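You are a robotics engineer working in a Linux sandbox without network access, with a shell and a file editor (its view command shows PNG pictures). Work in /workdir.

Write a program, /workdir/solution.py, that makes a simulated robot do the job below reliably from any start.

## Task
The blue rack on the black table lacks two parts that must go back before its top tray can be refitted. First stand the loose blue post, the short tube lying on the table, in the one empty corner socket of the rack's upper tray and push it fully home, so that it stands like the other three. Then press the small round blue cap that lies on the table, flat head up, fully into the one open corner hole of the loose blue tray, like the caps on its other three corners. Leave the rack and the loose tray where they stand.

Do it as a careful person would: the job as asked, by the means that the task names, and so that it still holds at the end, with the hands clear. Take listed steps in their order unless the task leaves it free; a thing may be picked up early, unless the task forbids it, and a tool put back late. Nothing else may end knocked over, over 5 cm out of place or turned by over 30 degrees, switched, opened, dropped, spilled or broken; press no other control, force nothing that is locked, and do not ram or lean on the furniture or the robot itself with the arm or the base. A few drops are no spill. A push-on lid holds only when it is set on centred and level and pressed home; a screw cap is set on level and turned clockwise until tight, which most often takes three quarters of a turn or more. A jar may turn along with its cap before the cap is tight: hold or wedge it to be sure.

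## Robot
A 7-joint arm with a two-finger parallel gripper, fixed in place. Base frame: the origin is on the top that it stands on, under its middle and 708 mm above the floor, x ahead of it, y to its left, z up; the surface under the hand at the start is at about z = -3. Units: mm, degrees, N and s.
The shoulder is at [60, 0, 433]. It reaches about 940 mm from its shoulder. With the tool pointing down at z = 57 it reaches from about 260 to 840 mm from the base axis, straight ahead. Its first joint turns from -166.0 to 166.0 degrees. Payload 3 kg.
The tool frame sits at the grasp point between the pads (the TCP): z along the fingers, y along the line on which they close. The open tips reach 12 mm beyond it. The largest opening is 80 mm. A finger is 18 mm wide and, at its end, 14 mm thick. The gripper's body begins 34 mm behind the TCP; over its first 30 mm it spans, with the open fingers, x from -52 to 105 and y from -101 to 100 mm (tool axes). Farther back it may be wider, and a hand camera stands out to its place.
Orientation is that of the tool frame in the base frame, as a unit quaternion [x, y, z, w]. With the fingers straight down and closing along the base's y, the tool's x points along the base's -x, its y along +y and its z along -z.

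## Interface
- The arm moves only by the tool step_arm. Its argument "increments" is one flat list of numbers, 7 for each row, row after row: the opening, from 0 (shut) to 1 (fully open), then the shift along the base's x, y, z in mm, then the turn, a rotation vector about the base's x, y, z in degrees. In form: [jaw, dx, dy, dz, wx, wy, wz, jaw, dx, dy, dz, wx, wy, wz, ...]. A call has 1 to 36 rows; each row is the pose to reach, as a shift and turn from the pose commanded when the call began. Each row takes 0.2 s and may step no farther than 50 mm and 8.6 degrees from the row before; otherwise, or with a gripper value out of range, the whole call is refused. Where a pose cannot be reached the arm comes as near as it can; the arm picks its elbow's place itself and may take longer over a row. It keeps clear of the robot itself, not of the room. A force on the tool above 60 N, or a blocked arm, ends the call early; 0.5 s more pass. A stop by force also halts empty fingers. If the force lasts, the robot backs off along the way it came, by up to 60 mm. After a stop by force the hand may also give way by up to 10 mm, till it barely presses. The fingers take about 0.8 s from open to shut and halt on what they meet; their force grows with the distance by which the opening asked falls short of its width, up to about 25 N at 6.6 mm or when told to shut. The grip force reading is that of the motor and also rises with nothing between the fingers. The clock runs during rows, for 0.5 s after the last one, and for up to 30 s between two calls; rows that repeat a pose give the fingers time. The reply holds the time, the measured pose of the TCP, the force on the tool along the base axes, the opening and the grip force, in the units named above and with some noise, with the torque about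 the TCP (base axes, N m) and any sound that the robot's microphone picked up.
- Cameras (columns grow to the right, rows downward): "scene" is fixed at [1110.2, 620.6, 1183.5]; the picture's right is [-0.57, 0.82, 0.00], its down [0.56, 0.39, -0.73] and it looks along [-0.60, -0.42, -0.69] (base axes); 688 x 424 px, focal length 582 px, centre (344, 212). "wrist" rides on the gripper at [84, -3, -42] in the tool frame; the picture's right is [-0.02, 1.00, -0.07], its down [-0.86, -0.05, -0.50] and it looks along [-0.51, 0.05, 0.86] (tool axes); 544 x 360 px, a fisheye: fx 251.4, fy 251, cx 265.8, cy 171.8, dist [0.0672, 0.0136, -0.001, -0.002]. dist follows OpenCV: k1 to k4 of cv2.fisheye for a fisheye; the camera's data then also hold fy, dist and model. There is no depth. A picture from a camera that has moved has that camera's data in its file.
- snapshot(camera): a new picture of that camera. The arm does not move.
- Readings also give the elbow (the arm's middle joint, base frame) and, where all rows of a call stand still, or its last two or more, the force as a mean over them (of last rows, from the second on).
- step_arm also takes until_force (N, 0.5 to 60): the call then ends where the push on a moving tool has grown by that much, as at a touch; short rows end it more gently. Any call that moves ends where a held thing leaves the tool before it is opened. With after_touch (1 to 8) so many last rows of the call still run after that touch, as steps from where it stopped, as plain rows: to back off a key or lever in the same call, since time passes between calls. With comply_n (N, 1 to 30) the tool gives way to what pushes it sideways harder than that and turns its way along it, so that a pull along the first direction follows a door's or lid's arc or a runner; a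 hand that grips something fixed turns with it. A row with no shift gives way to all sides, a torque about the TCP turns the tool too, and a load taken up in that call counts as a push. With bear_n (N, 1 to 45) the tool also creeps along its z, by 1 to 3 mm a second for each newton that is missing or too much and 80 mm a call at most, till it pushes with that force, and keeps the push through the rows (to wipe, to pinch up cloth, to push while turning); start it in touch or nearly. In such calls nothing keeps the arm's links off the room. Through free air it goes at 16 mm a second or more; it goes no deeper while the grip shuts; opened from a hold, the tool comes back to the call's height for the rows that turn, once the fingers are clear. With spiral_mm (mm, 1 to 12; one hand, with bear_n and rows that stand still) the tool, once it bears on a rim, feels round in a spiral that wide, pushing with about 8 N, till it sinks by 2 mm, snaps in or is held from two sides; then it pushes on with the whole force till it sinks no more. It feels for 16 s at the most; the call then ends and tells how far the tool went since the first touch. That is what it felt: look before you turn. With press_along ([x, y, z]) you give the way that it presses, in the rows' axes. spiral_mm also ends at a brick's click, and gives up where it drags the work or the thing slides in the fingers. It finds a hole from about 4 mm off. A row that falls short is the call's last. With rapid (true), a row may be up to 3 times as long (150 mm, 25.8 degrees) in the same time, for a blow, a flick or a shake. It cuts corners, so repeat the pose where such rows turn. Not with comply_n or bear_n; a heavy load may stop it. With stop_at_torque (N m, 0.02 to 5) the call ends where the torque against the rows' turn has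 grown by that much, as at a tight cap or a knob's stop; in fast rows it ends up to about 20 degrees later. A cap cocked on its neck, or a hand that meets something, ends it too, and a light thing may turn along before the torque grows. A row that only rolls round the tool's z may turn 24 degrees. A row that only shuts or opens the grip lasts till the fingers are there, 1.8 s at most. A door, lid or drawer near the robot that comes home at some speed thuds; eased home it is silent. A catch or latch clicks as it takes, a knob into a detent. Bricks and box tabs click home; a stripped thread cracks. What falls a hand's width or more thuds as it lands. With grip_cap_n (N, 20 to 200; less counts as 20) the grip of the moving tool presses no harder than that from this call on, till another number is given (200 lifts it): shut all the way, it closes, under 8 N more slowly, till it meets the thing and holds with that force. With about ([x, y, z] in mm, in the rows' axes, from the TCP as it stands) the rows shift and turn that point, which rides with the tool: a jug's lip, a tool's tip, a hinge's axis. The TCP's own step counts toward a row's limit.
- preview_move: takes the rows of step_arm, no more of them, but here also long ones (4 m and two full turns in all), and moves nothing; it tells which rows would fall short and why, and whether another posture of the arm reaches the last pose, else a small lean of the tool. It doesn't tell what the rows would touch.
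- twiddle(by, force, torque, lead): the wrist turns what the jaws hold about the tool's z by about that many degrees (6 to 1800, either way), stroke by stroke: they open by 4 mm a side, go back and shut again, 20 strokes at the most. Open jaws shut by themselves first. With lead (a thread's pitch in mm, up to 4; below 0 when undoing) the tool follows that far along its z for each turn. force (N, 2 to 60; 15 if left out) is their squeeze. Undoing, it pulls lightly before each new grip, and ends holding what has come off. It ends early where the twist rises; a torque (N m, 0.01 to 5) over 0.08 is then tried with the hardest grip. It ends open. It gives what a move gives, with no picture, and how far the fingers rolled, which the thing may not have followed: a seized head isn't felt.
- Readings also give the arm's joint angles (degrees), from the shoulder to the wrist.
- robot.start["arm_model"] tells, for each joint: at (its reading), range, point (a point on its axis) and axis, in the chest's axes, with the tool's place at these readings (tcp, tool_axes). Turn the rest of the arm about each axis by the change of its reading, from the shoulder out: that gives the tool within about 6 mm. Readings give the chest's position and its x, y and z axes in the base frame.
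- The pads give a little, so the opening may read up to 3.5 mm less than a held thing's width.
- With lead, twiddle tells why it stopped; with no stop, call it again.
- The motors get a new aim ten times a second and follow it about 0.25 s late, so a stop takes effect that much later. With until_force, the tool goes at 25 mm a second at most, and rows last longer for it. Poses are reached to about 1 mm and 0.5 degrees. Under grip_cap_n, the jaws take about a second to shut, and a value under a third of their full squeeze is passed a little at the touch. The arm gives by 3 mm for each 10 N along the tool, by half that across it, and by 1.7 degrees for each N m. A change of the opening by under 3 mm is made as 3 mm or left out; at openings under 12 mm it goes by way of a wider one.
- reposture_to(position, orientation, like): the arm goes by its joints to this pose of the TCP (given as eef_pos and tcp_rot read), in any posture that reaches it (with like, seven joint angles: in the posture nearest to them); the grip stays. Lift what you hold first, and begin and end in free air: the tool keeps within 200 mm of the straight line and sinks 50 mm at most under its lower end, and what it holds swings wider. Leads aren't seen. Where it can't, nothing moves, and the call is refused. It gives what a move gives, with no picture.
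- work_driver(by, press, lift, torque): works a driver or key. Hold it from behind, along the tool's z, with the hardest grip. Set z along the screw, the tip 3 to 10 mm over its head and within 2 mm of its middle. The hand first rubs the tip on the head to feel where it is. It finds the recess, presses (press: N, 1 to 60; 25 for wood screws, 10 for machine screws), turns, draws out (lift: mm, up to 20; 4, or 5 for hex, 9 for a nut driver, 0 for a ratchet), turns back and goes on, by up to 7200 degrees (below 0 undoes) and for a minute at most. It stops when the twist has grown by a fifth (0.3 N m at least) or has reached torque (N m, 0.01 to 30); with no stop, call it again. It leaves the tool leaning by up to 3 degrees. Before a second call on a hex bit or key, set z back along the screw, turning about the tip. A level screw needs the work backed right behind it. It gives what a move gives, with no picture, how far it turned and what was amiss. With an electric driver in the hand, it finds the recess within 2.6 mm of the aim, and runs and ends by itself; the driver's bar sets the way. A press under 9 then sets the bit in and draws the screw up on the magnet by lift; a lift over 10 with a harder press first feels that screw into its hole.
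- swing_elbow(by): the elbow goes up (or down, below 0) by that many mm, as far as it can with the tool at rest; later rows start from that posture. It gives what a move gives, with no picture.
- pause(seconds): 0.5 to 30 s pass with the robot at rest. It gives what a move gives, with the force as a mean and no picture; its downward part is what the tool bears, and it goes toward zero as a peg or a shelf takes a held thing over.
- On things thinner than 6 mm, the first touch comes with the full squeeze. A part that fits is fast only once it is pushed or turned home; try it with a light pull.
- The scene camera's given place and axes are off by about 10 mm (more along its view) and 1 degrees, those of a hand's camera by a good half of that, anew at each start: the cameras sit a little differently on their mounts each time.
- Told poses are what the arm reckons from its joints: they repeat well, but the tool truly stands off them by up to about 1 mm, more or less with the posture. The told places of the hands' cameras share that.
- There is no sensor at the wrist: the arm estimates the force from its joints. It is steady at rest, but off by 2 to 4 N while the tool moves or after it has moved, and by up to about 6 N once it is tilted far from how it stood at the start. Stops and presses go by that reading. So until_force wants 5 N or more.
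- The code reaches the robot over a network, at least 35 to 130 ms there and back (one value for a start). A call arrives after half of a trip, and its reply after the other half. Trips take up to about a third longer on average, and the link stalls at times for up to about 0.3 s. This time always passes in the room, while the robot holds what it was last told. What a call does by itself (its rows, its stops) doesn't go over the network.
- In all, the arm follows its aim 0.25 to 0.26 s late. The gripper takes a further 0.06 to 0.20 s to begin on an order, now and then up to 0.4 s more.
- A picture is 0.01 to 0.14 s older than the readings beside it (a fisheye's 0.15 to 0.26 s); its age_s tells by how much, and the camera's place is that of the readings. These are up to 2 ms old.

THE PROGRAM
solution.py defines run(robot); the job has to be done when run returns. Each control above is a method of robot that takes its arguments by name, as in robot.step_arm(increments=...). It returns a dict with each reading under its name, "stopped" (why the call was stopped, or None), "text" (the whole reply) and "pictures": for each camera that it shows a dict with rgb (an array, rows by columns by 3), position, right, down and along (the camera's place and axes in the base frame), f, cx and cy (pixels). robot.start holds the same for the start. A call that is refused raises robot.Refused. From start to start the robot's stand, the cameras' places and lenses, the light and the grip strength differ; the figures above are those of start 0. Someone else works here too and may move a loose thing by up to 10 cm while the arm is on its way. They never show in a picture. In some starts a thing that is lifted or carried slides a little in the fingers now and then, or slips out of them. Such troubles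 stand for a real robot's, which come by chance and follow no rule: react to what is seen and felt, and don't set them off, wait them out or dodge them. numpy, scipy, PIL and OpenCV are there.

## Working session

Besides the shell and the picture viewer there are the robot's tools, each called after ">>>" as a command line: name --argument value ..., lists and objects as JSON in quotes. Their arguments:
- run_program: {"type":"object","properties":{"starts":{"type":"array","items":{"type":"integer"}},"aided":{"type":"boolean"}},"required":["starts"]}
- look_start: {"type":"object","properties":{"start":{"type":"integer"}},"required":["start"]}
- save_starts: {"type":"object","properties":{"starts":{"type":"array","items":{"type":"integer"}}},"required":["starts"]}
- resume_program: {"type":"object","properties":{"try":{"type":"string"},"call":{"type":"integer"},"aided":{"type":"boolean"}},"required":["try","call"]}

Start 0 reads:
time: 0.0
eef_pos: [375.7, 306.9, 385.9]
tcp_rot: [0.0, 1.0, 0.0, 0.0]
contact_force: [0.0, 0.0, 0.0]
torque: [0.0, 0.0, 0.0]
finger_gap: 80.0
finger_force: 0.2
joint angles: [42.2, -15.2, 1.9, 142.4, 0.6, 52.8, 43.7]
elbow: [55.9, 0.1, 760.0]
chest position: [-0.1, 0.0, 432.9]
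chest axes: [[1.0, 0.0, 0.0], [0.0, 1.0, 0.0], [0.0, 0.0, 1.0]]
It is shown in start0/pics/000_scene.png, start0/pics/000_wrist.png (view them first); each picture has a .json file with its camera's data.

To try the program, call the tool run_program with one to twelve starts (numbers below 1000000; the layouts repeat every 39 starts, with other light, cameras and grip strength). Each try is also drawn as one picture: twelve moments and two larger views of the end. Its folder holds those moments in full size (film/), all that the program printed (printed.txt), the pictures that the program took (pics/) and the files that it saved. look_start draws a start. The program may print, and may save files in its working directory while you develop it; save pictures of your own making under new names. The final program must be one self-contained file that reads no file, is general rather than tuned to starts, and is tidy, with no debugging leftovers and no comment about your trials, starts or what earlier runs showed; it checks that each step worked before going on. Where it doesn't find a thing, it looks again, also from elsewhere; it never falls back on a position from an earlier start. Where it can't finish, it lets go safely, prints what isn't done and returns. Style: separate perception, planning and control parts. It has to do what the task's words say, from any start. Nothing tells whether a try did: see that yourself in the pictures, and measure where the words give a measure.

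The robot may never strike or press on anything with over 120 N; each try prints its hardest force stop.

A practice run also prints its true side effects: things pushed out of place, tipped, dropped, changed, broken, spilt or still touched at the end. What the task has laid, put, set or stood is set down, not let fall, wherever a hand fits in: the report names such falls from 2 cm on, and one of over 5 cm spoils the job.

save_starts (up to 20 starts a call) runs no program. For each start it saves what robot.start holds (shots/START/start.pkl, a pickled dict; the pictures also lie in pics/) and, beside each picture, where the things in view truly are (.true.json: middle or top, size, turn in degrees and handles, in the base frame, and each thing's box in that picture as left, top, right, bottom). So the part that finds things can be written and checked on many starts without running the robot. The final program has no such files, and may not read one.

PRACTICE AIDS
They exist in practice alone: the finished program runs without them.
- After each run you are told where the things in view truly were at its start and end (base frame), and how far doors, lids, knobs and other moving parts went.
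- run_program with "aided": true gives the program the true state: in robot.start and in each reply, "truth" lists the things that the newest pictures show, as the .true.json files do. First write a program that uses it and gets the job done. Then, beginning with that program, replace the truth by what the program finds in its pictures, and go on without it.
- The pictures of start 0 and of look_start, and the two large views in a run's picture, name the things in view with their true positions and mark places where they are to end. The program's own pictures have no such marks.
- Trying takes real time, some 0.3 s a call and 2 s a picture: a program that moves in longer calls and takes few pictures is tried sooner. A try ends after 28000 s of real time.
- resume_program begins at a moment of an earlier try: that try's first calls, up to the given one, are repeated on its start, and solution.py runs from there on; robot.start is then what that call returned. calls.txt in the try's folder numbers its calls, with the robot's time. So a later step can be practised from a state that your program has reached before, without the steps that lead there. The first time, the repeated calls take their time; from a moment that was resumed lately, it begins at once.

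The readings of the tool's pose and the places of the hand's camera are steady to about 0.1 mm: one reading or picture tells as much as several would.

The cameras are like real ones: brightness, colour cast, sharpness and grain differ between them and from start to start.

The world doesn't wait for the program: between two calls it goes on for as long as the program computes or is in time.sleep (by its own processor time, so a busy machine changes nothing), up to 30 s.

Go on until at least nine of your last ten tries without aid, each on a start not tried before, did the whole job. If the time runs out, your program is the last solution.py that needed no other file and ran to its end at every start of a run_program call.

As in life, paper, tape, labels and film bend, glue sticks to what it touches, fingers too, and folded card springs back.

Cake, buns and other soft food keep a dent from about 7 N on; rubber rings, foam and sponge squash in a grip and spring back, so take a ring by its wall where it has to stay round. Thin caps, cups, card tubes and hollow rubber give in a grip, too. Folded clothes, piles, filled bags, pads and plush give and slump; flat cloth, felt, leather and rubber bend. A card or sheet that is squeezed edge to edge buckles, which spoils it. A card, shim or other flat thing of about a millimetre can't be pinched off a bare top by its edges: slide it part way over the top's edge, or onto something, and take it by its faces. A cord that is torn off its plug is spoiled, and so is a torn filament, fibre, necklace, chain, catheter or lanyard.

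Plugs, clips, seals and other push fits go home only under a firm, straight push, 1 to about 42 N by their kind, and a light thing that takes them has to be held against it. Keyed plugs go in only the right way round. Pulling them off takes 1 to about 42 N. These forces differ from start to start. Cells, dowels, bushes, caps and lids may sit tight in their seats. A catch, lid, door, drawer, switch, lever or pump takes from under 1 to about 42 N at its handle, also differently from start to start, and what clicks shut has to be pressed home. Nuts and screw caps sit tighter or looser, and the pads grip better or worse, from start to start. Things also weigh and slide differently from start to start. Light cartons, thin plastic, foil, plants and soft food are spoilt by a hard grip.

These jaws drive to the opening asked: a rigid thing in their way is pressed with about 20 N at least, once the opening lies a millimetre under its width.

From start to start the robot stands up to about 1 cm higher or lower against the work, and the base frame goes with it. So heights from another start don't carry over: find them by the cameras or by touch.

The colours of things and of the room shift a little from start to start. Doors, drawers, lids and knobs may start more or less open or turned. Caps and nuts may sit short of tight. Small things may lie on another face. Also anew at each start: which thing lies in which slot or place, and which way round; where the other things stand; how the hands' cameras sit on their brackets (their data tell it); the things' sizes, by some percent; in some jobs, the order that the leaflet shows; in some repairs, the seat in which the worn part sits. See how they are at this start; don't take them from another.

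```bash
cd /workdir; ls -laR . | head -50; cat start0/pics/*.json; nproc; python3 -c "import cv2, numpy, scipy; print(cv2.__version__, numpy.__version__, scipy.__version__)"
```

```text
.:
total 16
drwxr-xr-x  4 agent agent 4096 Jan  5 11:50 .
drwxr-xr-x 22 root  root  4096 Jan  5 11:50 ..
drwxr-xr-x  2 agent agent 4096 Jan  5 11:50 pics
drwxr-xr-x  3 agent agent 4096 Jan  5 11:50 start0

./pics:
total 8
drwxr-xr-x 2 agent agent 4096 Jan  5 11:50 .
drwxr-xr-x 4 agent agent 4096 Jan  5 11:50 ..

./start0:
total 12
drwxr-xr-x 3 agent agent 4096 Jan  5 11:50 .
drwxr-xr-x 4 agent agent 4096 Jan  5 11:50 ..
drwxr-xr-x 2 agent agent 4096 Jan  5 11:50 pics

./start0/pics:
total 780
drwxr-xr-x 2 agent agent   4096 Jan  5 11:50 .
drwxr-xr-x 3 agent agent   4096 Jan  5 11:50 ..
-rw-r--r-- 1 agent agent    195 Jan  1  1970 000_scene.json
-rw-r--r-- 1 agent agent 503591 Jan  1  1970 000_scene.png
-rw-r--r-- 1 agent agent    269 Jan  1  1970 000_wrist.json
-rw-r--r-- 1 agent agent 276522 Jan  1  1970 000_wrist.png
{"position": [1110.2, 620.6, 1183.5], "right": [-0.5716, 0.8205, 0.0], "down": [0.564, 0.393, -0.7263], "along": [-0.5959, -0.4152, -0.6874], "f": 582.5, "cx": 344.0, "cy": 212.0, "age_s": 0.021}{"position": [291.9, 304.1, 427.9], "right": [0.0148, 0.9977, 0.0662], "down": [0.8623, -0.0463, 0.5044], "along": [0.5062, 0.0495, -0.861], "f": 251.4, "cx": 265.8, "cy": 171.8, "fy": 251.0, "dist": [0.0672, 0.0136, -0.001, -0.002], "model": "fisheye", "age_s": 0.234}2
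4.12.0 2.3.5 1.16.1
```

View /workdir/start0/pics/000_scene.png

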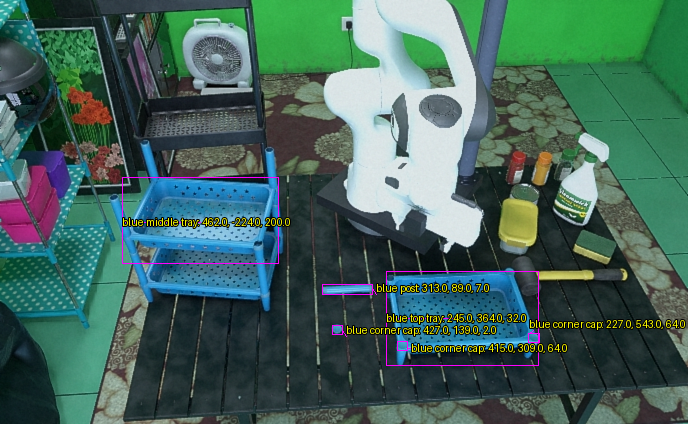

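View /workdir/start0/pics/000_wrist.png

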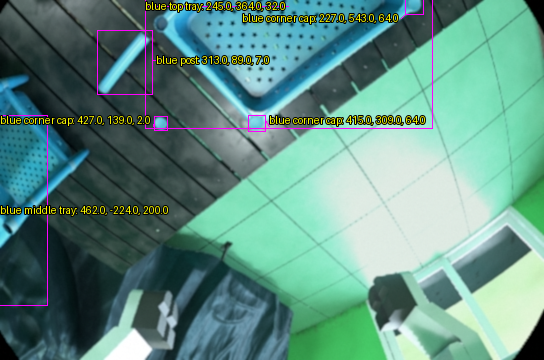

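>>> save_starts --starts '[0,1,2,3,4,5,6,7,8,9,10,11,12,13,14,15,16,17,18,19]'

```text
shots/0: start.pkl, pics/000_scene.true.json, pics/000_wrist.true.json
shots/1: start.pkl, pics/000_scene.true.json, pics/000_wrist.true.json
shots/2: start.pkl, pics/000_scene.true.json, pics/000_wrist.true.json
shots/3: start.pkl, pics/000_scene.true.json, pics/000_wrist.true.json
shots/4: start.pkl, pics/000_scene.true.json, pics/000_wrist.true.json
shots/5: start.pkl, pics/000_scene.true.json, pics/000_wrist.true.json
shots/6: start.pkl, pics/000_scene.true.json, pics/000_wrist.true.json
shots/7: start.pkl, pics/000_scene.true.json, pics/000_wrist.true.json
shots/8: start.pkl, pics/000_scene.true.json, pics/000_wrist.true.json
shots/9: start.pkl, pics/000_scene.true.json, pics/000_wrist.true.json
shots/10: start.pkl, pics/000_scene.true.json, pics/000_wrist.true.json
shots/11: start.pkl, pics/000_scene.true.json, pics/000_wrist.true.json
shots/12: start.pkl, pics/000_scene.true.json, pics/000_wrist.true.json
shots/13: start.pkl, pics/000_scene.true.json, pics/000_wrist.true.json
shots/14: start.pkl, pics/000_scene.true.json, pics/000_wrist.true.json
shots/15: start.pkl, pics/000_scene.true.json, pics/000_wrist.true.json
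shots/16: start.pkl, pics/000_scene.true.json, pics/000_wrist.true.json
shots/17: start.pkl, pics/000_scene.true.json, pics/000_wrist.true.json
shots/18: start.pkl, pics/000_scene.true.json, pics/000_wrist.true.json
shots/19: start.pkl, pics/000_scene.true.json, pics/000_wrist.true.json
```

```bash
cd /workdir; ls -R shots | head -30; cat shots/0/pics/*.true.json
```

```text
shots:
0
1
10
11
12
13
14
15
16
17
18
19
2
3
4
5
6
7
8
9

shots/0:
pics
start.pkl

shots/0/pics:
000_scene.json
000_scene.png
000_scene.true.json
{"time_s": 0.0, "things": [{"name": "blue middle tray", "centre": [462.0, -224.0, 200.0], "size": [222.0, 326.0, 70.0], "yaw": -150.0, "tilt": 0, "foot_top_z": [165.0, 235.0], "box": [122, 177, 278, 263]}, {"name": "blue top tray", "centre": [245.0, 364.0, 32.0], "size": [222.0, 326.0, 70.0], "yaw": -141.0, "tilt": 0, "foot_top_z": [-3.0, 67.0], "box": [386, 271, 538, 365]}, {"name": "blue corner cap", "centre": [415.0, 309.0, 64.0], "size": [24.0, 24.0, 10.0], "yaw": -141.0, "tilt": 0, "foot_top_z": [59.0, 69.0], "box": [397, 341, 407, 350]}, {"name": "blue corner cap", "centre": [427.0, 139.0, 2.0], "size": [24.0, 24.0, 10.0], "yaw": -141.0, "tilt": 0, "foot_top_z": [-3.0, 7.0], "box": [332, 325, 342, 334]}, {"name": "blue corner cap", "centre": [227.0, 543.0, 64.0], "size": [24.0, 24.0, 10.0], "yaw": -141.0, "tilt": 0, "foot_top_z": [59.0, 69.0], "box": [528, 333, 539, 342]}, {"name": "blue post", "centre": [313.0, 89.0, 7.0], "size": [20.0, 20.0, 126.0], "yaw": -141.0, "tilt": 90, "foot_top_z": [-3.0, 16.0], "box": [322, 284, 372, 294]}]}{"time_s": 0.0, "things": [{"name": "blue middle tray", "centre": [462.0, -224.0, 200.0], "size": [222.0, 326.0, 70.0], "yaw": -150.0, "tilt": 0, "foot_top_z": [165.0, 235.0], "box": [-47, 115, 47, 305]}, {"name": "blue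 top tray", "centre": [245.0, 364.0, 32.0], "size": [222.0, 326.0, 70.0], "yaw": -141.0, "tilt": 0, "foot_top_z": [-3.0, 67.0], "box": [145, -117, 432, 128]}, {"name": "blue corner cap", "centre": [415.0, 309.0, 64.0], "size": [24.0, 24.0, 10.0], "yaw": -141.0, "tilt": 0, "foot_top_z": [59.0, 69.0], "box": [248, 115, 265, 131]}, {"name": "blue corner cap", "centre": [427.0, 139.0, 2.0], "size": [24.0, 24.0, 10.0], "yaw": -141.0, "tilt": 0, "foot_top_z": [-3.0, 7.0], "box": [154, 116, 167, 130]}, {"name": "blue corner cap", "centre": [227.0, 543.0, 64.0], "size": [24.0, 24.0, 10.0], "yaw": -141.0, "tilt": 0, "foot_top_z": [59.0, 69.0], "box": [405, -7, 423, 14]}, {"name": "blue post", "centre": [313.0, 89.0, 7.0], "size": [20.0, 20.0, 126.0], "yaw": -141.0, "tilt": 90, "foot_top_z": [-3.0, 16.0], "box": [97, 30, 152, 94]}]}
```

>>> save_starts --starts '[20,21,22,23,24,25,26,27,28,29,30,31,32,33,34,35,36,37,38]'

```text
shots/20: start.pkl, pics/000_scene.true.json, pics/000_wrist.true.json
shots/21: start.pkl, pics/000_scene.true.json, pics/000_wrist.true.json
shots/22: start.pkl, pics/000_scene.true.json, pics/000_wrist.true.json
shots/23: start.pkl, pics/000_scene.true.json, pics/000_wrist.true.json
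shots/24: start.pkl, pics/000_scene.true.json, pics/000_wrist.true.json
shots/25: start.pkl, pics/000_scene.true.json, pics/000_wrist.true.json
shots/26: start.pkl, pics/000_scene.true.json, pics/000_wrist.true.json
shots/27: start.pkl, pics/000_scene.true.json, pics/000_wrist.true.json
shots/28: start.pkl, pics/000_scene.true.json, pics/000_wrist.true.json
shots/29: start.pkl, pics/000_scene.true.json, pics/000_wrist.true.json
shots/30: start.pkl, pics/000_scene.true.json, pics/000_wrist.true.json
shots/31: start.pkl, pics/000_scene.true.json, pics/000_wrist.true.json
shots/32: start.pkl, pics/000_scene.true.json, pics/000_wrist.true.json
shots/33: start.pkl, pics/000_scene.true.json, pics/000_wrist.true.json
shots/34: start.pkl, pics/000_scene.true.json, pics/000_wrist.true.json
shots/35: start.pkl, pics/000_scene.true.json, pics/000_wrist.true.json
shots/36: start.pkl, pics/000_scene.true.json, pics/000_wrist.true.json
shots/37: start.pkl, pics/000_scene.true.json, pics/000_wrist.true.json
shots/38: start.pkl, pics/000_scene.true.json, pics/000_wrist.true.json
```

```bash
cd /workdir; cat > /tmp/a.py <<'E'
import pickle, json, numpy as np
d=pickle.load(open('shots/0/start.pkl','rb'))
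for k,v in d.items():
    if k!='pictures': print(k, v)
for c,p in d['pictures'].items():
    print(c,{k:(v if k!='rgb' else v.shape) for k,v in p.items()})
for s in range(20):
    d=pickle.load(open(f'shots/{s}/start.pkl','rb'))
    print('---',s,d['eef_pos'],d['tcp_rot'],d['pictures']['scene']['position'],d['pictures']['scene']['f'])
    for t in json.load(open(f'shots/{s}/pics/000_scene.true.json'))['things']:
        print('   ',t['name'],t['centre'],t['size'],t['yaw'],t['tilt'],t['foot_top_z'])
E
python3 /tmp/a.py
```

```text
stopped None
text time: 0.0
eef_pos: [375.7, 306.9, 385.9]
tcp_rot: [0.0, 1.0, 0.0, 0.0]
contact_force: [0.0, 0.0, 0.0]
torque: [0.0, 0.0, 0.0]
finger_gap: 80.0
finger_force: 0.2
joint angles: [42.2, -15.2, 1.9, 142.4, 0.6, 52.8, 43.7]
elbow: [55.9, 0.1, 760.0]
chest position: [-0.1, 0.0, 432.9]
chest axes: [[1.0, 0.0, 0.0], [0.0, 1.0, 0.0], [0.0, 0.0, 1.0]]
time 0.0
eef_pos [375.7, 306.9, 385.9]
tcp_rot [0.0, 1.0, 0.0, 0.0]
contact_force [0.0, 0.0, 0.0]
torque [0.0, 0.0, 0.0]
finger_gap 80.0
finger_force 0.2
joint angles [42.2, -15.2, 1.9, 142.4, 0.6, 52.8, 43.7]
elbow [55.9, 0.1, 760.0]
chest position [-0.1, 0.0, 432.9]
chest axes [[1.0, 0.0, 0.0], [0.0, 1.0, 0.0], [0.0, 0.0, 1.0]]
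arm_model {'at': [42.18, -15.24, 1.95, 142.44, 0.63, 52.79, 43.65], 'range': [[-164.0, 164.0], [-99.0, 99.0], [-164.0, 164.0], [6.0, 174.0], [-164.0, 164.0], [-33.0, 179.0], [-209.0, 119.0]], 'point': [[60.0, 0.0, 0.0], [60.0, 0.0, 0.0], [-1.6, -55.8, 304.9], [55.5, -0.3, 326.6], [312.2, 246.0, 160.1], [312.2, 246.0, 160.1], [375.8, 306.8, 53.1]], 'axis': [[0.0, 0.0, 1.0], [-0.6714, 0.7411, 0.0], [-0.1948, -0.1765, 0.9648], [-0.6954, 0.7186, -0.0089], [0.5761, 0.5499, -0.6048], [-0.6906, 0.7233, -0.0001], [0.0001, -0.0001, -1.0]], 'slides': [False, False, False, False, False, False, False], 'tcp': [375.8, 306.8, -46.9], 'tool_axes': [[-1.0, -0.0004, -0.0001], [-0.0004, 1.0, -0.0001], [0.0001, -0.0001, -1.0]]}
scene {'position': array([1110.2,  620.6, 1183.5]), 'right': array([-0.5716,  0.8205,  0.    ]), 'down': array([ 0.564 ,  0.393 , -0.7263]), 'along': array([-0.5959, -0.4152, -0.6874]), 'f': 582.5, 'cx': 344.0, 'cy': 212.0, 'age_s': 0.021, 'rgb': (424, 688, 3)}
wrist {'position': array([291.9, 304.1, 427.9]), 'right': array([0.0148, 0.9977, 0.0662]), 'down': array([ 0.8623, -0.0463,  0.5044]), 'along': array([ 0.5062,  0.0495, -0.861 ]), 'f': 251.4, 'cx': 265.8, 'cy': 171.8, 'fy': 251.0, 'dist': array([ 0.0672,  0.0136, -0.001 , -0.002 ]), 'model': 'fisheye', 'age_s': 0.234, 'rgb': (360, 544, 3)}
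--- 0 [375.7, 306.9, 385.9] [0.0, 1.0, 0.0, 0.0] [1110.2  620.6 1183.5] 582.5
    blue middle tray [462.0, -224.0, 200.0] [222.0, 326.0, 70.0] -150.0 0 [165.0, 235.0]
    blue top tray [245.0, 364.0, 32.0] [222.0, 326.0, 70.0] -141.0 0 [-3.0, 67.0]
    blue corner cap [415.0, 309.0, 64.0] [24.0, 24.0, 10.0] -141.0 0 [59.0, 69.0]
    blue corner cap [427.0, 139.0, 2.0] [24.0, 24.0, 10.0] -141.0 0 [-3.0, 7.0]
    blue corner cap [227.0, 543.0, 64.0] [24.0, 24.0, 10.0] -141.0 0 [59.0, 69.0]
    blue post [313.0, 89.0, 7.0] [20.0, 20.0, 126.0] -141.0 90 [-3.0, 16.0]
--- 1 [392.1, -285.5, 429.9] [0.0, 1.0, 0.0, 0.0] [ 508.7 -904.3  966.8] 582.5
    blue middle tray [221.0, -527.0, 200.0] [222.0, 326.0, 70.0] 172.0 0 [165.0, 235.0]
    blue top tray [411.0, 70.0, 32.0] [222.0, 326.0, 70.0] -179.0 0 [-3.0, 67.0]
    blue post [146.0, -365.0, 284.0] [20.0, 20.0, 126.0] 172.0 0 [221.0, 347.0]
    blue post [340.0, -392.0, 116.0] [20.0, 20.0, 126.0] 172.0 0 [53.0, 179.0]
    long black post [40.0, -390.0, 486.0] [15.0, 15.0, 318.0] -175.0 0 [327.0, 645.0]
    blue post [146.0, -365.0, 116.0] [20.0, 20.0, 126.0] 172.0 0 [53.0, 179.0]
    blue corner cap [416.0, -220.0, 2.0] [24.0, 24.0, 10.0] -179.0 0 [-3.0, 8.0]
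    blue corner cap [512.0, -78.0, 64.0] [24.0, 24.0, 10.0] -179.0 0 [59.0, 70.0]
    blue post [297.0, -689.0, 284.0] [20.0, 20.0, 126.0] 172.0 0 [221.0, 347.0]
    blue post [296.0, -189.0, 7.0] [20.0, 20.0, 126.0] -179.0 90 [-3.0, 17.0]
--- 2 [483.8, 113.8, 440.0] [0.0, 1.0, 0.0, 0.0] [ 948.6 -641.5  844.5] 544.5
    blue middle tray [580.0, -268.0, 199.0] [222.0, 326.0, 70.0] -149.0 0 [164.0, 234.0]
    blue top tray [354.0, 317.0, 31.0] [222.0, 326.0, 70.0] -140.0 0 [-4.0, 66.0]
    blue post [419.0, -189.0, 283.0] [20.0, 20.0, 126.0] -149.0 0 [220.0, 346.0]
    blue post [588.0, -89.0, 115.0] [20.0, 20.0, 126.0] -149.0 0 [52.0, 178.0]
    blue corner cap [526.0, 264.0, 63.0] [24.0, 24.0, 10.0] -140.0 0 [58.0, 69.0]
    long black post [352.0, -275.0, 485.0] [15.0, 15.0, 318.0] -137.0 0 [326.0, 644.0]
    blue corner cap [540.0, 93.0, 1.0] [24.0, 24.0, 10.0] -140.0 0 [-4.0, 7.0]
    blue post [426.0, 42.0, 6.0] [20.0, 20.0, 126.0] -140.0 90 [-4.0, 16.0]
    blue post [419.0, -189.0, 115.0] [20.0, 20.0, 126.0] -149.0 0 [52.0, 178.0]
--- 3 [266.7, 454.5, 410.1] [0.0, 1.0, 0.0, 0.0] [1032.3  515.8  826.8] 558.3
    blue middle tray [475.0, -91.0, 197.0] [222.0, 326.0, 70.0] -143.0 0 [162.0, 232.0]
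    blue top tray [186.0, 466.0, 29.0] [222.0, 326.0, 70.0] -134.0 0 [-6.0, 64.0]
    blue corner cap [362.0, 432.0, 61.0] [24.0, 24.0, 10.0] -134.0 0 [56.0, 66.0]
    blue corner cap [147.0, 640.0, 61.0] [24.0, 24.0, 10.0] -134.0 0 [56.0, 66.0]
    blue corner cap [10.0, 499.0, 61.0] [24.0, 24.0, 10.0] -134.0 0 [56.0, 66.0]
--- 4 [548.1, 72.7, 435.9] [-0.001, 1.0, 0.0, 0.0] [952.8 399.7 982.3] 582.5
    blue middle tray [516.0, -214.0, 197.0] [222.0, 326.0, 70.0] -148.0 0 [162.0, 232.0]
    blue top tray [280.0, 367.0, 29.0] [222.0, 326.0, 70.0] -139.0 0 [-6.0, 64.0]
    blue post [354.0, -138.0, 281.0] [20.0, 20.0, 126.0] -148.0 0 [218.0, 344.0]
    blue post [521.0, -35.0, 113.0] [20.0, 20.0, 126.0] -148.0 0 [50.0, 176.0]
    long black post [289.0, -225.0, 483.0] [15.0, 15.0, 318.0] -136.0 0 [324.0, 642.0]
    blue post [678.0, -290.0, 281.0] [20.0, 20.0, 126.0] -148.0 0 [218.0, 344.0]
    blue post [354.0, -138.0, 113.0] [20.0, 20.0, 126.0] -148.0 0 [50.0, 176.0]
    blue corner cap [469.0, 147.0, -1.0] [24.0, 24.0, 10.0] -139.0 0 [-6.0, 4.0]
--- 5 [546.9, -19.0, 406.7] [0.0, 1.0, 0.0, 0.0] [1216.3  875.5  930.6] 582.5
    blue middle tray [545.0, -171.0, 197.0] [222.0, 326.0, 70.0] -143.0 0 [162.0, 232.0]
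    blue top tray [253.0, 384.0, 29.0] [222.0, 326.0, 70.0] -134.0 0 [-6.0, 64.0]
    blue post [376.0, -111.0, 281.0] [20.0, 20.0, 126.0] -143.0 0 [218.0, 344.0]
    blue post [532.0, 8.0, 113.0] [20.0, 20.0, 126.0] -143.0 0 [50.0, 176.0]
    blue post [713.0, -231.0, 281.0] [20.0, 20.0, 126.0] -143.0 0 [218.0, 344.0]
    long black post [320.0, -204.0, 483.0] [15.0, 15.0, 318.0] -130.0 0 [324.0, 642.0]
    blue post [376.0, -111.0, 113.0] [20.0, 20.0, 126.0] -143.0 0 [50.0, 176.0]
    blue post [557.0, -350.0, 281.0] [20.0, 20.0, 126.0] -143.0 0 [218.0, 344.0]
    short black post [320.0, -204.0, 166.0] [15.0, 15.0, 248.0] -130.0 0 [42.0, 290.0]
    long black post [546.0, -395.0, 483.0] [15.0, 15.0, 318.0] -130.0 0 [324.0, 642.0]
    black middle tray [383.0, -359.0, 307.0] [179.0, 321.0, 62.0] -130.0 0 [276.0, 338.0]
    blue post [713.0, -231.0, 113.0] [20.0, 20.0, 126.0] -143.0 0 [50.0, 176.0]
    blue bottom tray [545.0, -171.0, 29.0] [222.0, 326.0, 70.0] -143.0 0 [-6.0, 64.0]
    blue post [557.0, -350.0, 113.0] [20.0, 20.0, 126.0] -143.0 0 [50.0, 176.0]
    short black post [546.0, -395.0, 166.0] [15.0, 15.0, 248.0] -130.0 0 [42.0, 290.0]
    black top tray [383.0, -359.0, 659.0] [179.0, 321.0, 62.0] -130.0 0 [628.0, 690.0]
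--- 6 [309.9, 436.3, 443.8] [0.001, 1.0, 0.0, -0.001] [1110.2  414.5  832. ] 565.5
    blue middle tray [531.0, -214.0, 202.0] [222.0, 326.0, 70.0] -148.0 0 [167.0, 237.0]
    blue top tray [292.0, 365.0, 34.0] [222.0, 326.0, 70.0] -139.0 0 [-1.0, 69.0]
    blue corner cap [267.0, 543.0, 66.0] [24.0, 24.0, 10.0] -139.0 0 [61.0, 71.0]
    blue corner cap [119.0, 414.0, 66.0] [24.0, 24.0, 10.0] -139.0 0 [61.0, 71.0]
    blue corner cap [464.0, 317.0, 66.0] [24.0, 24.0, 10.0] -139.0 0 [61.0, 71.0]
--- 7 [458.8, -29.2, 412.6] [0.0, 1.0, 0.0, 0.0] [ 886.4  299.4 1057.2] 582.5
    blue middle tray [513.0, -278.0, 199.0] [222.0, 326.0, 70.0] -150.0 0 [164.0, 234.0]
    blue top tray [296.0, 310.0, 31.0] [222.0, 326.0, 70.0] -141.0 0 [-4.0, 66.0]
    blue post [354.0, -197.0, 283.0] [20.0, 20.0, 126.0] -150.0 0 [220.0, 346.0]
    blue post [524.0, -99.0, 115.0] [20.0, 20.0, 126.0] -150.0 0 [52.0, 178.0]
    long black post [286.0, -282.0, 485.0] [15.0, 15.0, 318.0] -137.0 0 [326.0, 644.0]
    blue post [354.0, -197.0, 115.0] [20.0, 20.0, 126.0] -150.0 0 [52.0, 178.0]
    short black post [286.0, -282.0, 168.0] [15.0, 15.0, 248.0] -137.0 0 [44.0, 292.0]
    blue post [673.0, -359.0, 283.0] [20.0, 20.0, 126.0] -150.0 0 [220.0, 346.0]
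    blue post [364.0, 34.0, 6.0] [20.0, 20.0, 126.0] -141.0 90 [-4.0, 16.0]
    blue corner cap [478.0, 84.0, 2.0] [24.0, 24.0, 10.0] -141.0 0 [-4.0, 7.0]
    black middle tray [330.0, -443.0, 309.0] [179.0, 321.0, 62.0] -137.0 0 [278.0, 340.0]
    blue post [503.0, -457.0, 283.0] [20.0, 20.0, 126.0] -150.0 0 [220.0, 346.0]
    blue corner cap [466.0, 255.0, 64.0] [24.0, 24.0, 10.0] -141.0 0 [58.0, 69.0]
--- 8 [434.3, -136.1, 376.6] [0.0, 1.0, 0.0, 0.0] [1439.8 -126.2 1031.2] 582.5
    blue middle tray [507.0, -163.0, 198.0] [222.0, 326.0, 70.0] -147.0 0 [163.0, 233.0]
    blue top tray [259.0, 412.0, 30.0] [222.0, 326.0, 70.0] -138.0 0 [-5.0, 65.0]
    blue post [343.0, -90.0, 282.0] [20.0, 20.0, 126.0] -147.0 0 [219.0, 345.0]
    long black post [280.0, -179.0, 484.0] [15.0, 15.0, 318.0] -134.0 0 [325.0, 642.0]
    blue post [506.0, -342.0, 282.0] [20.0, 20.0, 126.0] -147.0 0 [219.0, 345.0]
    black middle tray [332.0, -338.0, 308.0] [179.0, 321.0, 62.0] -134.0 0 [277.0, 339.0]
    short black post [280.0, -179.0, 167.0] [15.0, 15.0, 248.0] -134.0 0 [43.0, 290.0]
    blue post [671.0, -236.0, 282.0] [20.0, 20.0, 126.0] -147.0 0 [219.0, 345.0]
    long black post [492.0, -387.0, 484.0] [15.0, 15.0, 318.0] -134.0 0 [325.0, 642.0]
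    blue post [343.0, -90.0, 114.0] [20.0, 20.0, 126.0] -147.0 0 [51.0, 177.0]
    blue post [508.0, 16.0, 114.0] [20.0, 20.0, 126.0] -147.0 0 [51.0, 177.0]
    long black post [173.0, -289.0, 484.0] [15.0, 15.0, 318.0] -134.0 0 [325.0, 642.0]
    short black post [492.0, -387.0, 167.0] [15.0, 15.0, 248.0] -134.0 0 [43.0, 290.0]
    blue post [506.0, -342.0, 114.0] [20.0, 20.0, 126.0] -147.0 0 [51.0, 177.0]
    blue bottom tray [507.0, -163.0, 30.0] [222.0, 326.0, 70.0] -147.0 0 [-5.0, 65.0]
    black top tray [332.0, -338.0, 660.0] [179.0, 321.0, 62.0] -134.0 0 [629.0, 691.0]
--- 9 [403.1, 269.7, 435.7] [0.002, 1.0, 0.0, 0.0] [1076.7   95.9  865.9] 563.6
    blue middle tray [426.0, -245.0, 198.0] [222.0, 326.0, 70.0] -151.0 0 [163.0, 233.0]
    blue top tray [212.0, 344.0, 30.0] [222.0, 326.0, 70.0] -141.0 0 [-5.0, 65.0]
    blue corner cap [382.0, 288.0, 62.0] [24.0, 24.0, 10.0] -141.0 0 [57.0, 68.0]
--- 10 [430.5, 166.4, 440.1] [0.001, 1.0, 0.001, 0.0] [ 548.3 -785.2  983.9] 582.5
    blue middle tray [193.0, -440.0, 201.0] [222.0, 326.0, 70.0] 169.0 0 [166.0, 236.0]
    blue top tray [417.0, 145.0, 33.0] [222.0, 326.0, 70.0] 178.0 0 [-2.0, 68.0]
    blue corner cap [521.0, 291.0, 65.0] [24.0, 24.0, 10.0] 178.0 0 [60.0, 70.0]
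    blue corner cap [325.0, 299.0, 65.0] [24.0, 24.0, 10.0] 178.0 0 [60.0, 70.0]
    blue corner cap [509.0, -9.0, 65.0] [24.0, 24.0, 10.0] 178.0 0 [60.0, 70.0]
--- 11 [252.3, -221.5, 463.4] [0.001, 1.0, 0.001, 0.0] [1110.2 -123.8  915.2] 582.5
    blue middle tray [513.0, -304.0, 196.0] [222.0, 326.0, 70.0] -148.0 0 [161.0, 231.0]
    blue top tray [273.0, 275.0, 28.0] [222.0, 326.0, 70.0] -139.0 0 [-7.0, 63.0]
    long black post [286.0, -317.0, 482.0] [15.0, 15.0, 318.0] -135.0 0 [323.0, 641.0]
    blue post [350.0, -229.0, 280.0] [20.0, 20.0, 126.0] -148.0 0 [217.0, 343.0]
    long black post [176.0, -425.0, 482.0] [15.0, 15.0, 318.0] -135.0 0 [323.0, 641.0]
    black middle tray [335.0, -477.0, 306.0] [179.0, 321.0, 62.0] -135.0 0 [275.0, 337.0]
    short black post [286.0, -317.0, 165.0] [15.0, 15.0, 248.0] -135.0 0 [41.0, 289.0]
    black top tray [335.0, -477.0, 658.0] [179.0, 321.0, 62.0] -135.0 0 [627.0, 689.0]
    blue post [350.0, -229.0, 112.0] [20.0, 20.0, 126.0] -148.0 0 [49.0, 175.0]
    short black post [176.0, -425.0, 165.0] [15.0, 15.0, 248.0] -135.0 0 [41.0, 289.0]
    long black post [494.0, -528.0, 482.0] [15.0, 15.0, 318.0] -135.0 0 [323.0, 641.0]
    blue post [509.0, -484.0, 280.0] [20.0, 20.0, 126.0] -148.0 0 [217.0, 343.0]
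    long black post [384.0, -636.0, 482.0] [15.0, 15.0, 318.0] -135.0 0 [323.0, 641.0]
--- 12 [234.6, 478.6, 365.3] [-0.001, 1.0, 0.0, 0.0] [1067.5  -99.4  912.4] 582.5
    blue middle tray [530.0, -92.0, 194.0] [222.0, 326.0, 70.0] -141.0 0 [159.0, 229.0]
    blue top tray [219.0, 451.0, 26.0] [222.0, 326.0, 70.0] -132.0 0 [-9.0, 61.0]
    blue corner cap [172.0, 624.0, 58.0] [24.0, 24.0, 10.0] -132.0 0 [53.0, 63.0]
    blue corner cap [396.0, 425.0, 58.0] [24.0, 24.0, 10.0] -132.0 0 [53.0, 63.0]
    blue corner cap [42.0, 478.0, 58.0] [24.0, 24.0, 10.0] -132.0 0 [53.0, 63.0]
    rubber mallet [-62.0, 624.0, 19.0] [312.0, 99.0, 57.0] 5.0 0 [-9.0, 47.0]
--- 13 [414.5, -56.0, 435.6] [0.0, 1.0, 0.0, 0.001] [1453.6  224.3  897.4] 582.5
    blue middle tray [453.0, -185.0, 196.0] [222.0, 326.0, 70.0] -142.0 0 [161.0, 231.0]
    blue top tray [158.0, 368.0, 28.0] [222.0, 326.0, 70.0] -133.0 0 [-7.0, 63.0]
    blue post [284.0, -126.0, 280.0] [20.0, 20.0, 126.0] -142.0 0 [217.0, 343.0]
    long black post [228.0, -220.0, 482.0] [15.0, 15.0, 318.0] -130.0 0 [323.0, 641.0]
    blue post [622.0, -244.0, 280.0] [20.0, 20.0, 126.0] -142.0 0 [217.0, 343.0]
    blue post [439.0, -6.0, 112.0] [20.0, 20.0, 126.0] -142.0 0 [49.0, 175.0]
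    blue post [466.0, -363.0, 280.0] [20.0, 20.0, 126.0] -142.0 0 [217.0, 343.0]
    blue post [284.0, -126.0, 112.0] [20.0, 20.0, 126.0] -142.0 0 [49.0, 175.0]
    long black post [456.0, -409.0, 482.0] [15.0, 15.0, 318.0] -130.0 0 [323.0, 641.0]
    black middle tray [293.0, -373.0, 306.0] [179.0, 321.0, 62.0] -130.0 0 [275.0, 337.0]
    short black post [228.0, -220.0, 165.0] [15.0, 15.0, 248.0] -130.0 0 [41.0, 289.0]
    black top tray [293.0, -373.0, 658.0] [179.0, 321.0, 62.0] -130.0 0 [627.0, 689.0]
    long black post [130.0, -338.0, 482.0] [15.0, 15.0, 318.0] -130.0 0 [323.0, 641.0]
    blue bottom tray [453.0, -185.0, 28.0] [222.0, 326.0, 70.0] -142.0 0 [-7.0, 63.0]
    blue post [622.0, -244.0, 112.0] [20.0, 20.0, 126.0] -142.0 0 [49.0, 175.0]
    short black post [456.0, -409.0, 165.0] [15.0, 15.0, 248.0] -130.0 0 [41.0, 289.0]
--- 14 [423.6, -74.2, 425.1] [0.0, 1.0, -0.001, -0.001] [272.  952.9 779. ] 376.2
    blue middle tray [560.0, -132.0, 200.0] [222.0, 326.0, 70.0] -142.0 0 [165.0, 235.0]
    blue top tray [264.0, 421.0, 32.0] [222.0, 326.0, 70.0] -133.0 0 [-3.0, 67.0]
    long black post [336.0, -167.0, 486.0] [15.0, 15.0, 318.0] -130.0 0 [327.0, 645.0]
    blue post [391.0, -73.0, 284.0] [20.0, 20.0, 126.0] -142.0 0 [221.0, 347.0]
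    black middle tray [401.0, -321.0, 310.0] [179.0, 321.0, 62.0] -130.0 0 [279.0, 341.0]
    short black post [336.0, -167.0, 169.0] [15.0, 15.0, 248.0] -130.0 0 [45.0, 293.0]
    long black post [238.0, -286.0, 486.0] [15.0, 15.0, 318.0] -130.0 0 [327.0, 645.0]
    blue post [391.0, -73.0, 116.0] [20.0, 20.0, 126.0] -142.0 0 [53.0, 179.0]
    blue post [574.0, -310.0, 284.0] [20.0, 20.0, 126.0] -142.0 0 [221.0, 347.0]
    long black post [564.0, -356.0, 486.0] [15.0, 15.0, 318.0] -130.0 0 [327.0, 645.0]
    blue post [546.0, 47.0, 116.0] [20.0, 20.0, 126.0] -142.0 0 [53.0, 179.0]
    blue post [730.0, -191.0, 284.0] [20.0, 20.0, 126.0] -142.0 0 [221.0, 347.0]
    short black post [238.0, -286.0, 169.0] [15.0, 15.0, 248.0] -130.0 0 [45.0, 293.0]
    short black post [564.0, -356.0, 169.0] [15.0, 15.0, 248.0] -130.0 0 [45.0, 293.0]
    blue bottom tray [560.0, -132.0, 32.0] [222.0, 326.0, 70.0] -142.0 0 [-3.0, 67.0]
    blue post [574.0, -310.0, 116.0] [20.0, 20.0, 126.0] -142.0 0 [53.0, 179.0]
--- 15 [467.0, 131.5, 447.0] [0.0, 1.0, 0.0, 0.0] [1185.3  549.1 1239.2] 582.5
    blue middle tray [538.0, -125.0, 200.0] [222.0, 326.0, 70.0] -143.0 0 [165.0, 235.0]
    blue top tray [248.0, 430.0, 32.0] [222.0, 326.0, 70.0] -134.0 0 [-3.0, 67.0]
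    blue post [370.0, -65.0, 284.0] [20.0, 20.0, 126.0] -143.0 0 [221.0, 347.0]
    long black post [313.0, -158.0, 486.0] [15.0, 15.0, 318.0] -130.0 0 [327.0, 645.0]
    blue post [526.0, 54.0, 116.0] [20.0, 20.0, 126.0] -143.0 0 [53.0, 179.0]
    blue post [370.0, -65.0, 116.0] [20.0, 20.0, 126.0] -143.0 0 [53.0, 179.0]
    black corner cap [313.0, -158.0, 691.0] [18.0, 18.0, 10.0] -130.0 0 [685.0, 696.0]
    short black post [313.0, -158.0, 169.0] [15.0, 15.0, 248.0] -130.0 0 [45.0, 293.0]
    blue post [707.0, -186.0, 284.0] [20.0, 20.0, 126.0] -143.0 0 [221.0, 347.0]
--- 16 [252.5, -403.6, 434.2] [0.0, 1.0, 0.0, 0.0] [ 697.1 -765.4  995.4] 582.5
    blue middle tray [209.0, -540.0, 198.0] [222.0, 326.0, 70.0] 171.0 0 [163.0, 233.0]
    blue top tray [403.0, 56.0, 30.0] [222.0, 326.0, 70.0] -180.0 0 [-5.0, 65.0]
    blue post [134.0, -377.0, 282.0] [20.0, 20.0, 126.0] 171.0 0 [219.0, 345.0]
    long black post [28.0, -402.0, 483.0] [15.0, 15.0, 318.0] -176.0 0 [325.0, 642.0]
    blue post [328.0, -406.0, 114.0] [20.0, 20.0, 126.0] 171.0 0 [51.0, 177.0]
    blue post [283.0, -703.0, 282.0] [20.0, 20.0, 126.0] 171.0 0 [219.0, 345.0]
    short black post [28.0, -402.0, 166.0] [15.0, 15.0, 248.0] -176.0 0 [43.0, 290.0]
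    blue post [89.0, -673.0, 282.0] [20.0, 20.0, 126.0] 171.0 0 [219.0, 345.0]
    black middle tray [-38.0, -555.0, 308.0] [179.0, 321.0, 62.0] -176.0 0 [277.0, 339.0]
    long black post [49.0, -697.0, 483.0] [15.0, 15.0, 318.0] -176.0 0 [325.0, 642.0]
    long black post [-126.0, -413.0, 483.0] [15.0, 15.0, 318.0] -176.0 0 [325.0, 642.0]
    black top tray [-38.0, -555.0, 660.0] [179.0, 321.0, 62.0] -176.0 0 [629.0, 691.0]
    blue bottom tray [209.0, -540.0, 30.0] [222.0, 326.0, 70.0] 171.0 0 [-5.0, 65.0]
    short black post [49.0, -697.0, 166.0] [15.0, 15.0, 248.0] -176.0 0 [43.0, 290.0]
--- 17 [518.6, -130.7, 398.0] [-0.001, 1.0, 0.0, 0.0] [ 129.8 1182.3  933.7] 522.5
    blue middle tray [605.0, -190.0, 199.0] [222.0, 326.0, 70.0] -144.0 0 [164.0, 234.0]
    blue top tray [329.0, 373.0, 31.0] [222.0, 326.0, 70.0] -135.0 0 [-4.0, 66.0]
    blue post [438.0, -125.0, 283.0] [20.0, 20.0, 126.0] -144.0 0 [220.0, 346.0]
    long black post [379.0, -217.0, 485.0] [15.0, 15.0, 318.0] -132.0 0 [326.0, 644.0]
    black middle tray [438.0, -373.0, 309.0] [179.0, 321.0, 62.0] -132.0 0 [278.0, 340.0]
    blue post [612.0, -369.0, 283.0] [20.0, 20.0, 126.0] -144.0 0 [220.0, 346.0]
    short black post [379.0, -217.0, 168.0] [15.0, 15.0, 248.0] -132.0 0 [44.0, 292.0]
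    blue post [438.0, -125.0, 115.0] [20.0, 20.0, 126.0] -144.0 0 [52.0, 178.0]
    blue post [772.0, -255.0, 283.0] [20.0, 20.0, 126.0] -144.0 0 [220.0, 346.0]
    long black post [600.0, -414.0, 485.0] [15.0, 15.0, 318.0] -132.0 0 [326.0, 644.0]
    blue post [597.0, -11.0, 115.0] [20.0, 20.0, 126.0] -144.0 0 [52.0, 178.0]
    long black post [277.0, -332.0, 485.0] [15.0, 15.0, 318.0] -132.0 0 [326.0, 644.0]
    short black post [600.0, -414.0, 168.0] [15.0, 15.0, 248.0] -132.0 0 [44.0, 292.0]
    blue bottom tray [605.0, -190.0, 31.0] [222.0, 326.0, 70.0] -144.0 0 [-4.0, 66.0]
    blue post [612.0, -369.0, 115.0] [20.0, 20.0, 126.0] -144.0 0 [52.0, 178.0]
    short black post [277.0, -332.0, 168.0] [15.0, 15.0, 248.0] -132.0 0 [44.0, 292.0]
--- 18 [496.6, -77.9, 426.9] [0.002, 1.0, 0.001, 0.0] [102.7 775.8 930.2] 348.5
    blue middle tray [419.0, -204.0, 199.0] [222.0, 326.0, 70.0] -148.0 0 [164.0, 234.0]
    blue top tray [182.0, 376.0, 31.0] [222.0, 326.0, 70.0] -139.0 0 [-4.0, 66.0]
    blue post [581.0, -280.0, 283.0] [20.0, 20.0, 126.0] -148.0 0 [220.0, 346.0]
    blue post [257.0, -128.0, 283.0] [20.0, 20.0, 126.0] -148.0 0 [220.0, 346.0]
    blue post [423.0, -25.0, 115.0] [20.0, 20.0, 126.0] -148.0 0 [52.0, 178.0]
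    long black post [192.0, -216.0, 485.0] [15.0, 15.0, 318.0] -136.0 0 [326.0, 644.0]
    blue post [414.0, -383.0, 283.0] [20.0, 20.0, 126.0] -148.0 0 [220.0, 346.0]
    long black post [399.0, -427.0, 485.0] [15.0, 15.0, 318.0] -136.0 0 [326.0, 644.0]
    blue post [581.0, -280.0, 115.0] [20.0, 20.0, 126.0] -148.0 0 [52.0, 178.0]
    blue post [257.0, -128.0, 115.0] [20.0, 20.0, 126.0] -148.0 0 [52.0, 178.0]
    black middle tray [240.0, -375.0, 309.0] [179.0, 321.0, 62.0] -136.0 0 [278.0, 340.0]
    blue bottom tray [419.0, -204.0, 31.0] [222.0, 326.0, 70.0] -148.0 0 [-4.0, 66.0]
    short black post [192.0, -216.0, 168.0] [15.0, 15.0, 248.0] -136.0 0 [44.0, 292.0]
    blue post [414.0, -383.0, 115.0] [20.0, 20.0, 126.0] -148.0 0 [52.0, 178.0]
    short black post [399.0, -427.0, 168.0] [15.0, 15.0, 248.0] -136.0 0 [44.0, 292.0]
--- 19 [408.9, 346.1, 375.7] [0.0, 1.0, 0.0, 0.0] [1141.4 -682.4 1137.3] 582.5
    blue middle tray [519.0, -264.0, 197.0] [222.0, 326.0, 70.0] -148.0 0 [162.0, 232.0]
    blue top tray [281.0, 316.0, 29.0] [222.0, 326.0, 70.0] -139.0 0 [-6.0, 64.0]
    blue corner cap [453.0, 267.0, 61.0] [24.0, 24.0, 10.0] -139.0 0 [56.0, 67.0]
    blue corner cap [257.0, 494.0, 61.0] [24.0, 24.0, 10.0] -139.0 0 [56.0, 67.0]
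    blue corner cap [109.0, 366.0, 61.0] [24.0, 24.0, 10.0] -139.0 0 [56.0, 67.0]
```

```bash
cd /workdir; mkdir -p dev; cat > dev/mont.py <<'E'
import pickle, numpy as np, cv2, sys
def mont(ims, cols, scale=1):
    h,w=ims[0].shape[:2]
    while len(ims)%cols: ims.append(np.zeros_like(ims[0]))
    m=np.vstack([np.hstack(ims[i:i+cols]) for i in range(0,len(ims),cols)])
    return cv2.resize(m,None,fx=scale,fy=scale,interpolation=cv2.INTER_AREA if scale<1 else cv2.INTER_CUBIC)
if __name__=='__main__':
    for k,rng in enumerate([range(0,12),range(12,24),range(24,39)]):
        ims=[]
        for s in rng:
            d=pickle.load(open(f'shots/{s}/start.pkl','rb'))
            im=d['pictures']['scene']['rgb'][...,::-1].copy()
            im=cv2.resize(im,(688,424))
            cv2.putText(im,str(s),(5,30),0,1,(0,255,255),2)
            ims.append(im)
        cv2.imwrite(f'pics/m{k}.png',mont(ims,3,0.75))
E
python3 dev/mont.py
```

```text
(no output)
```

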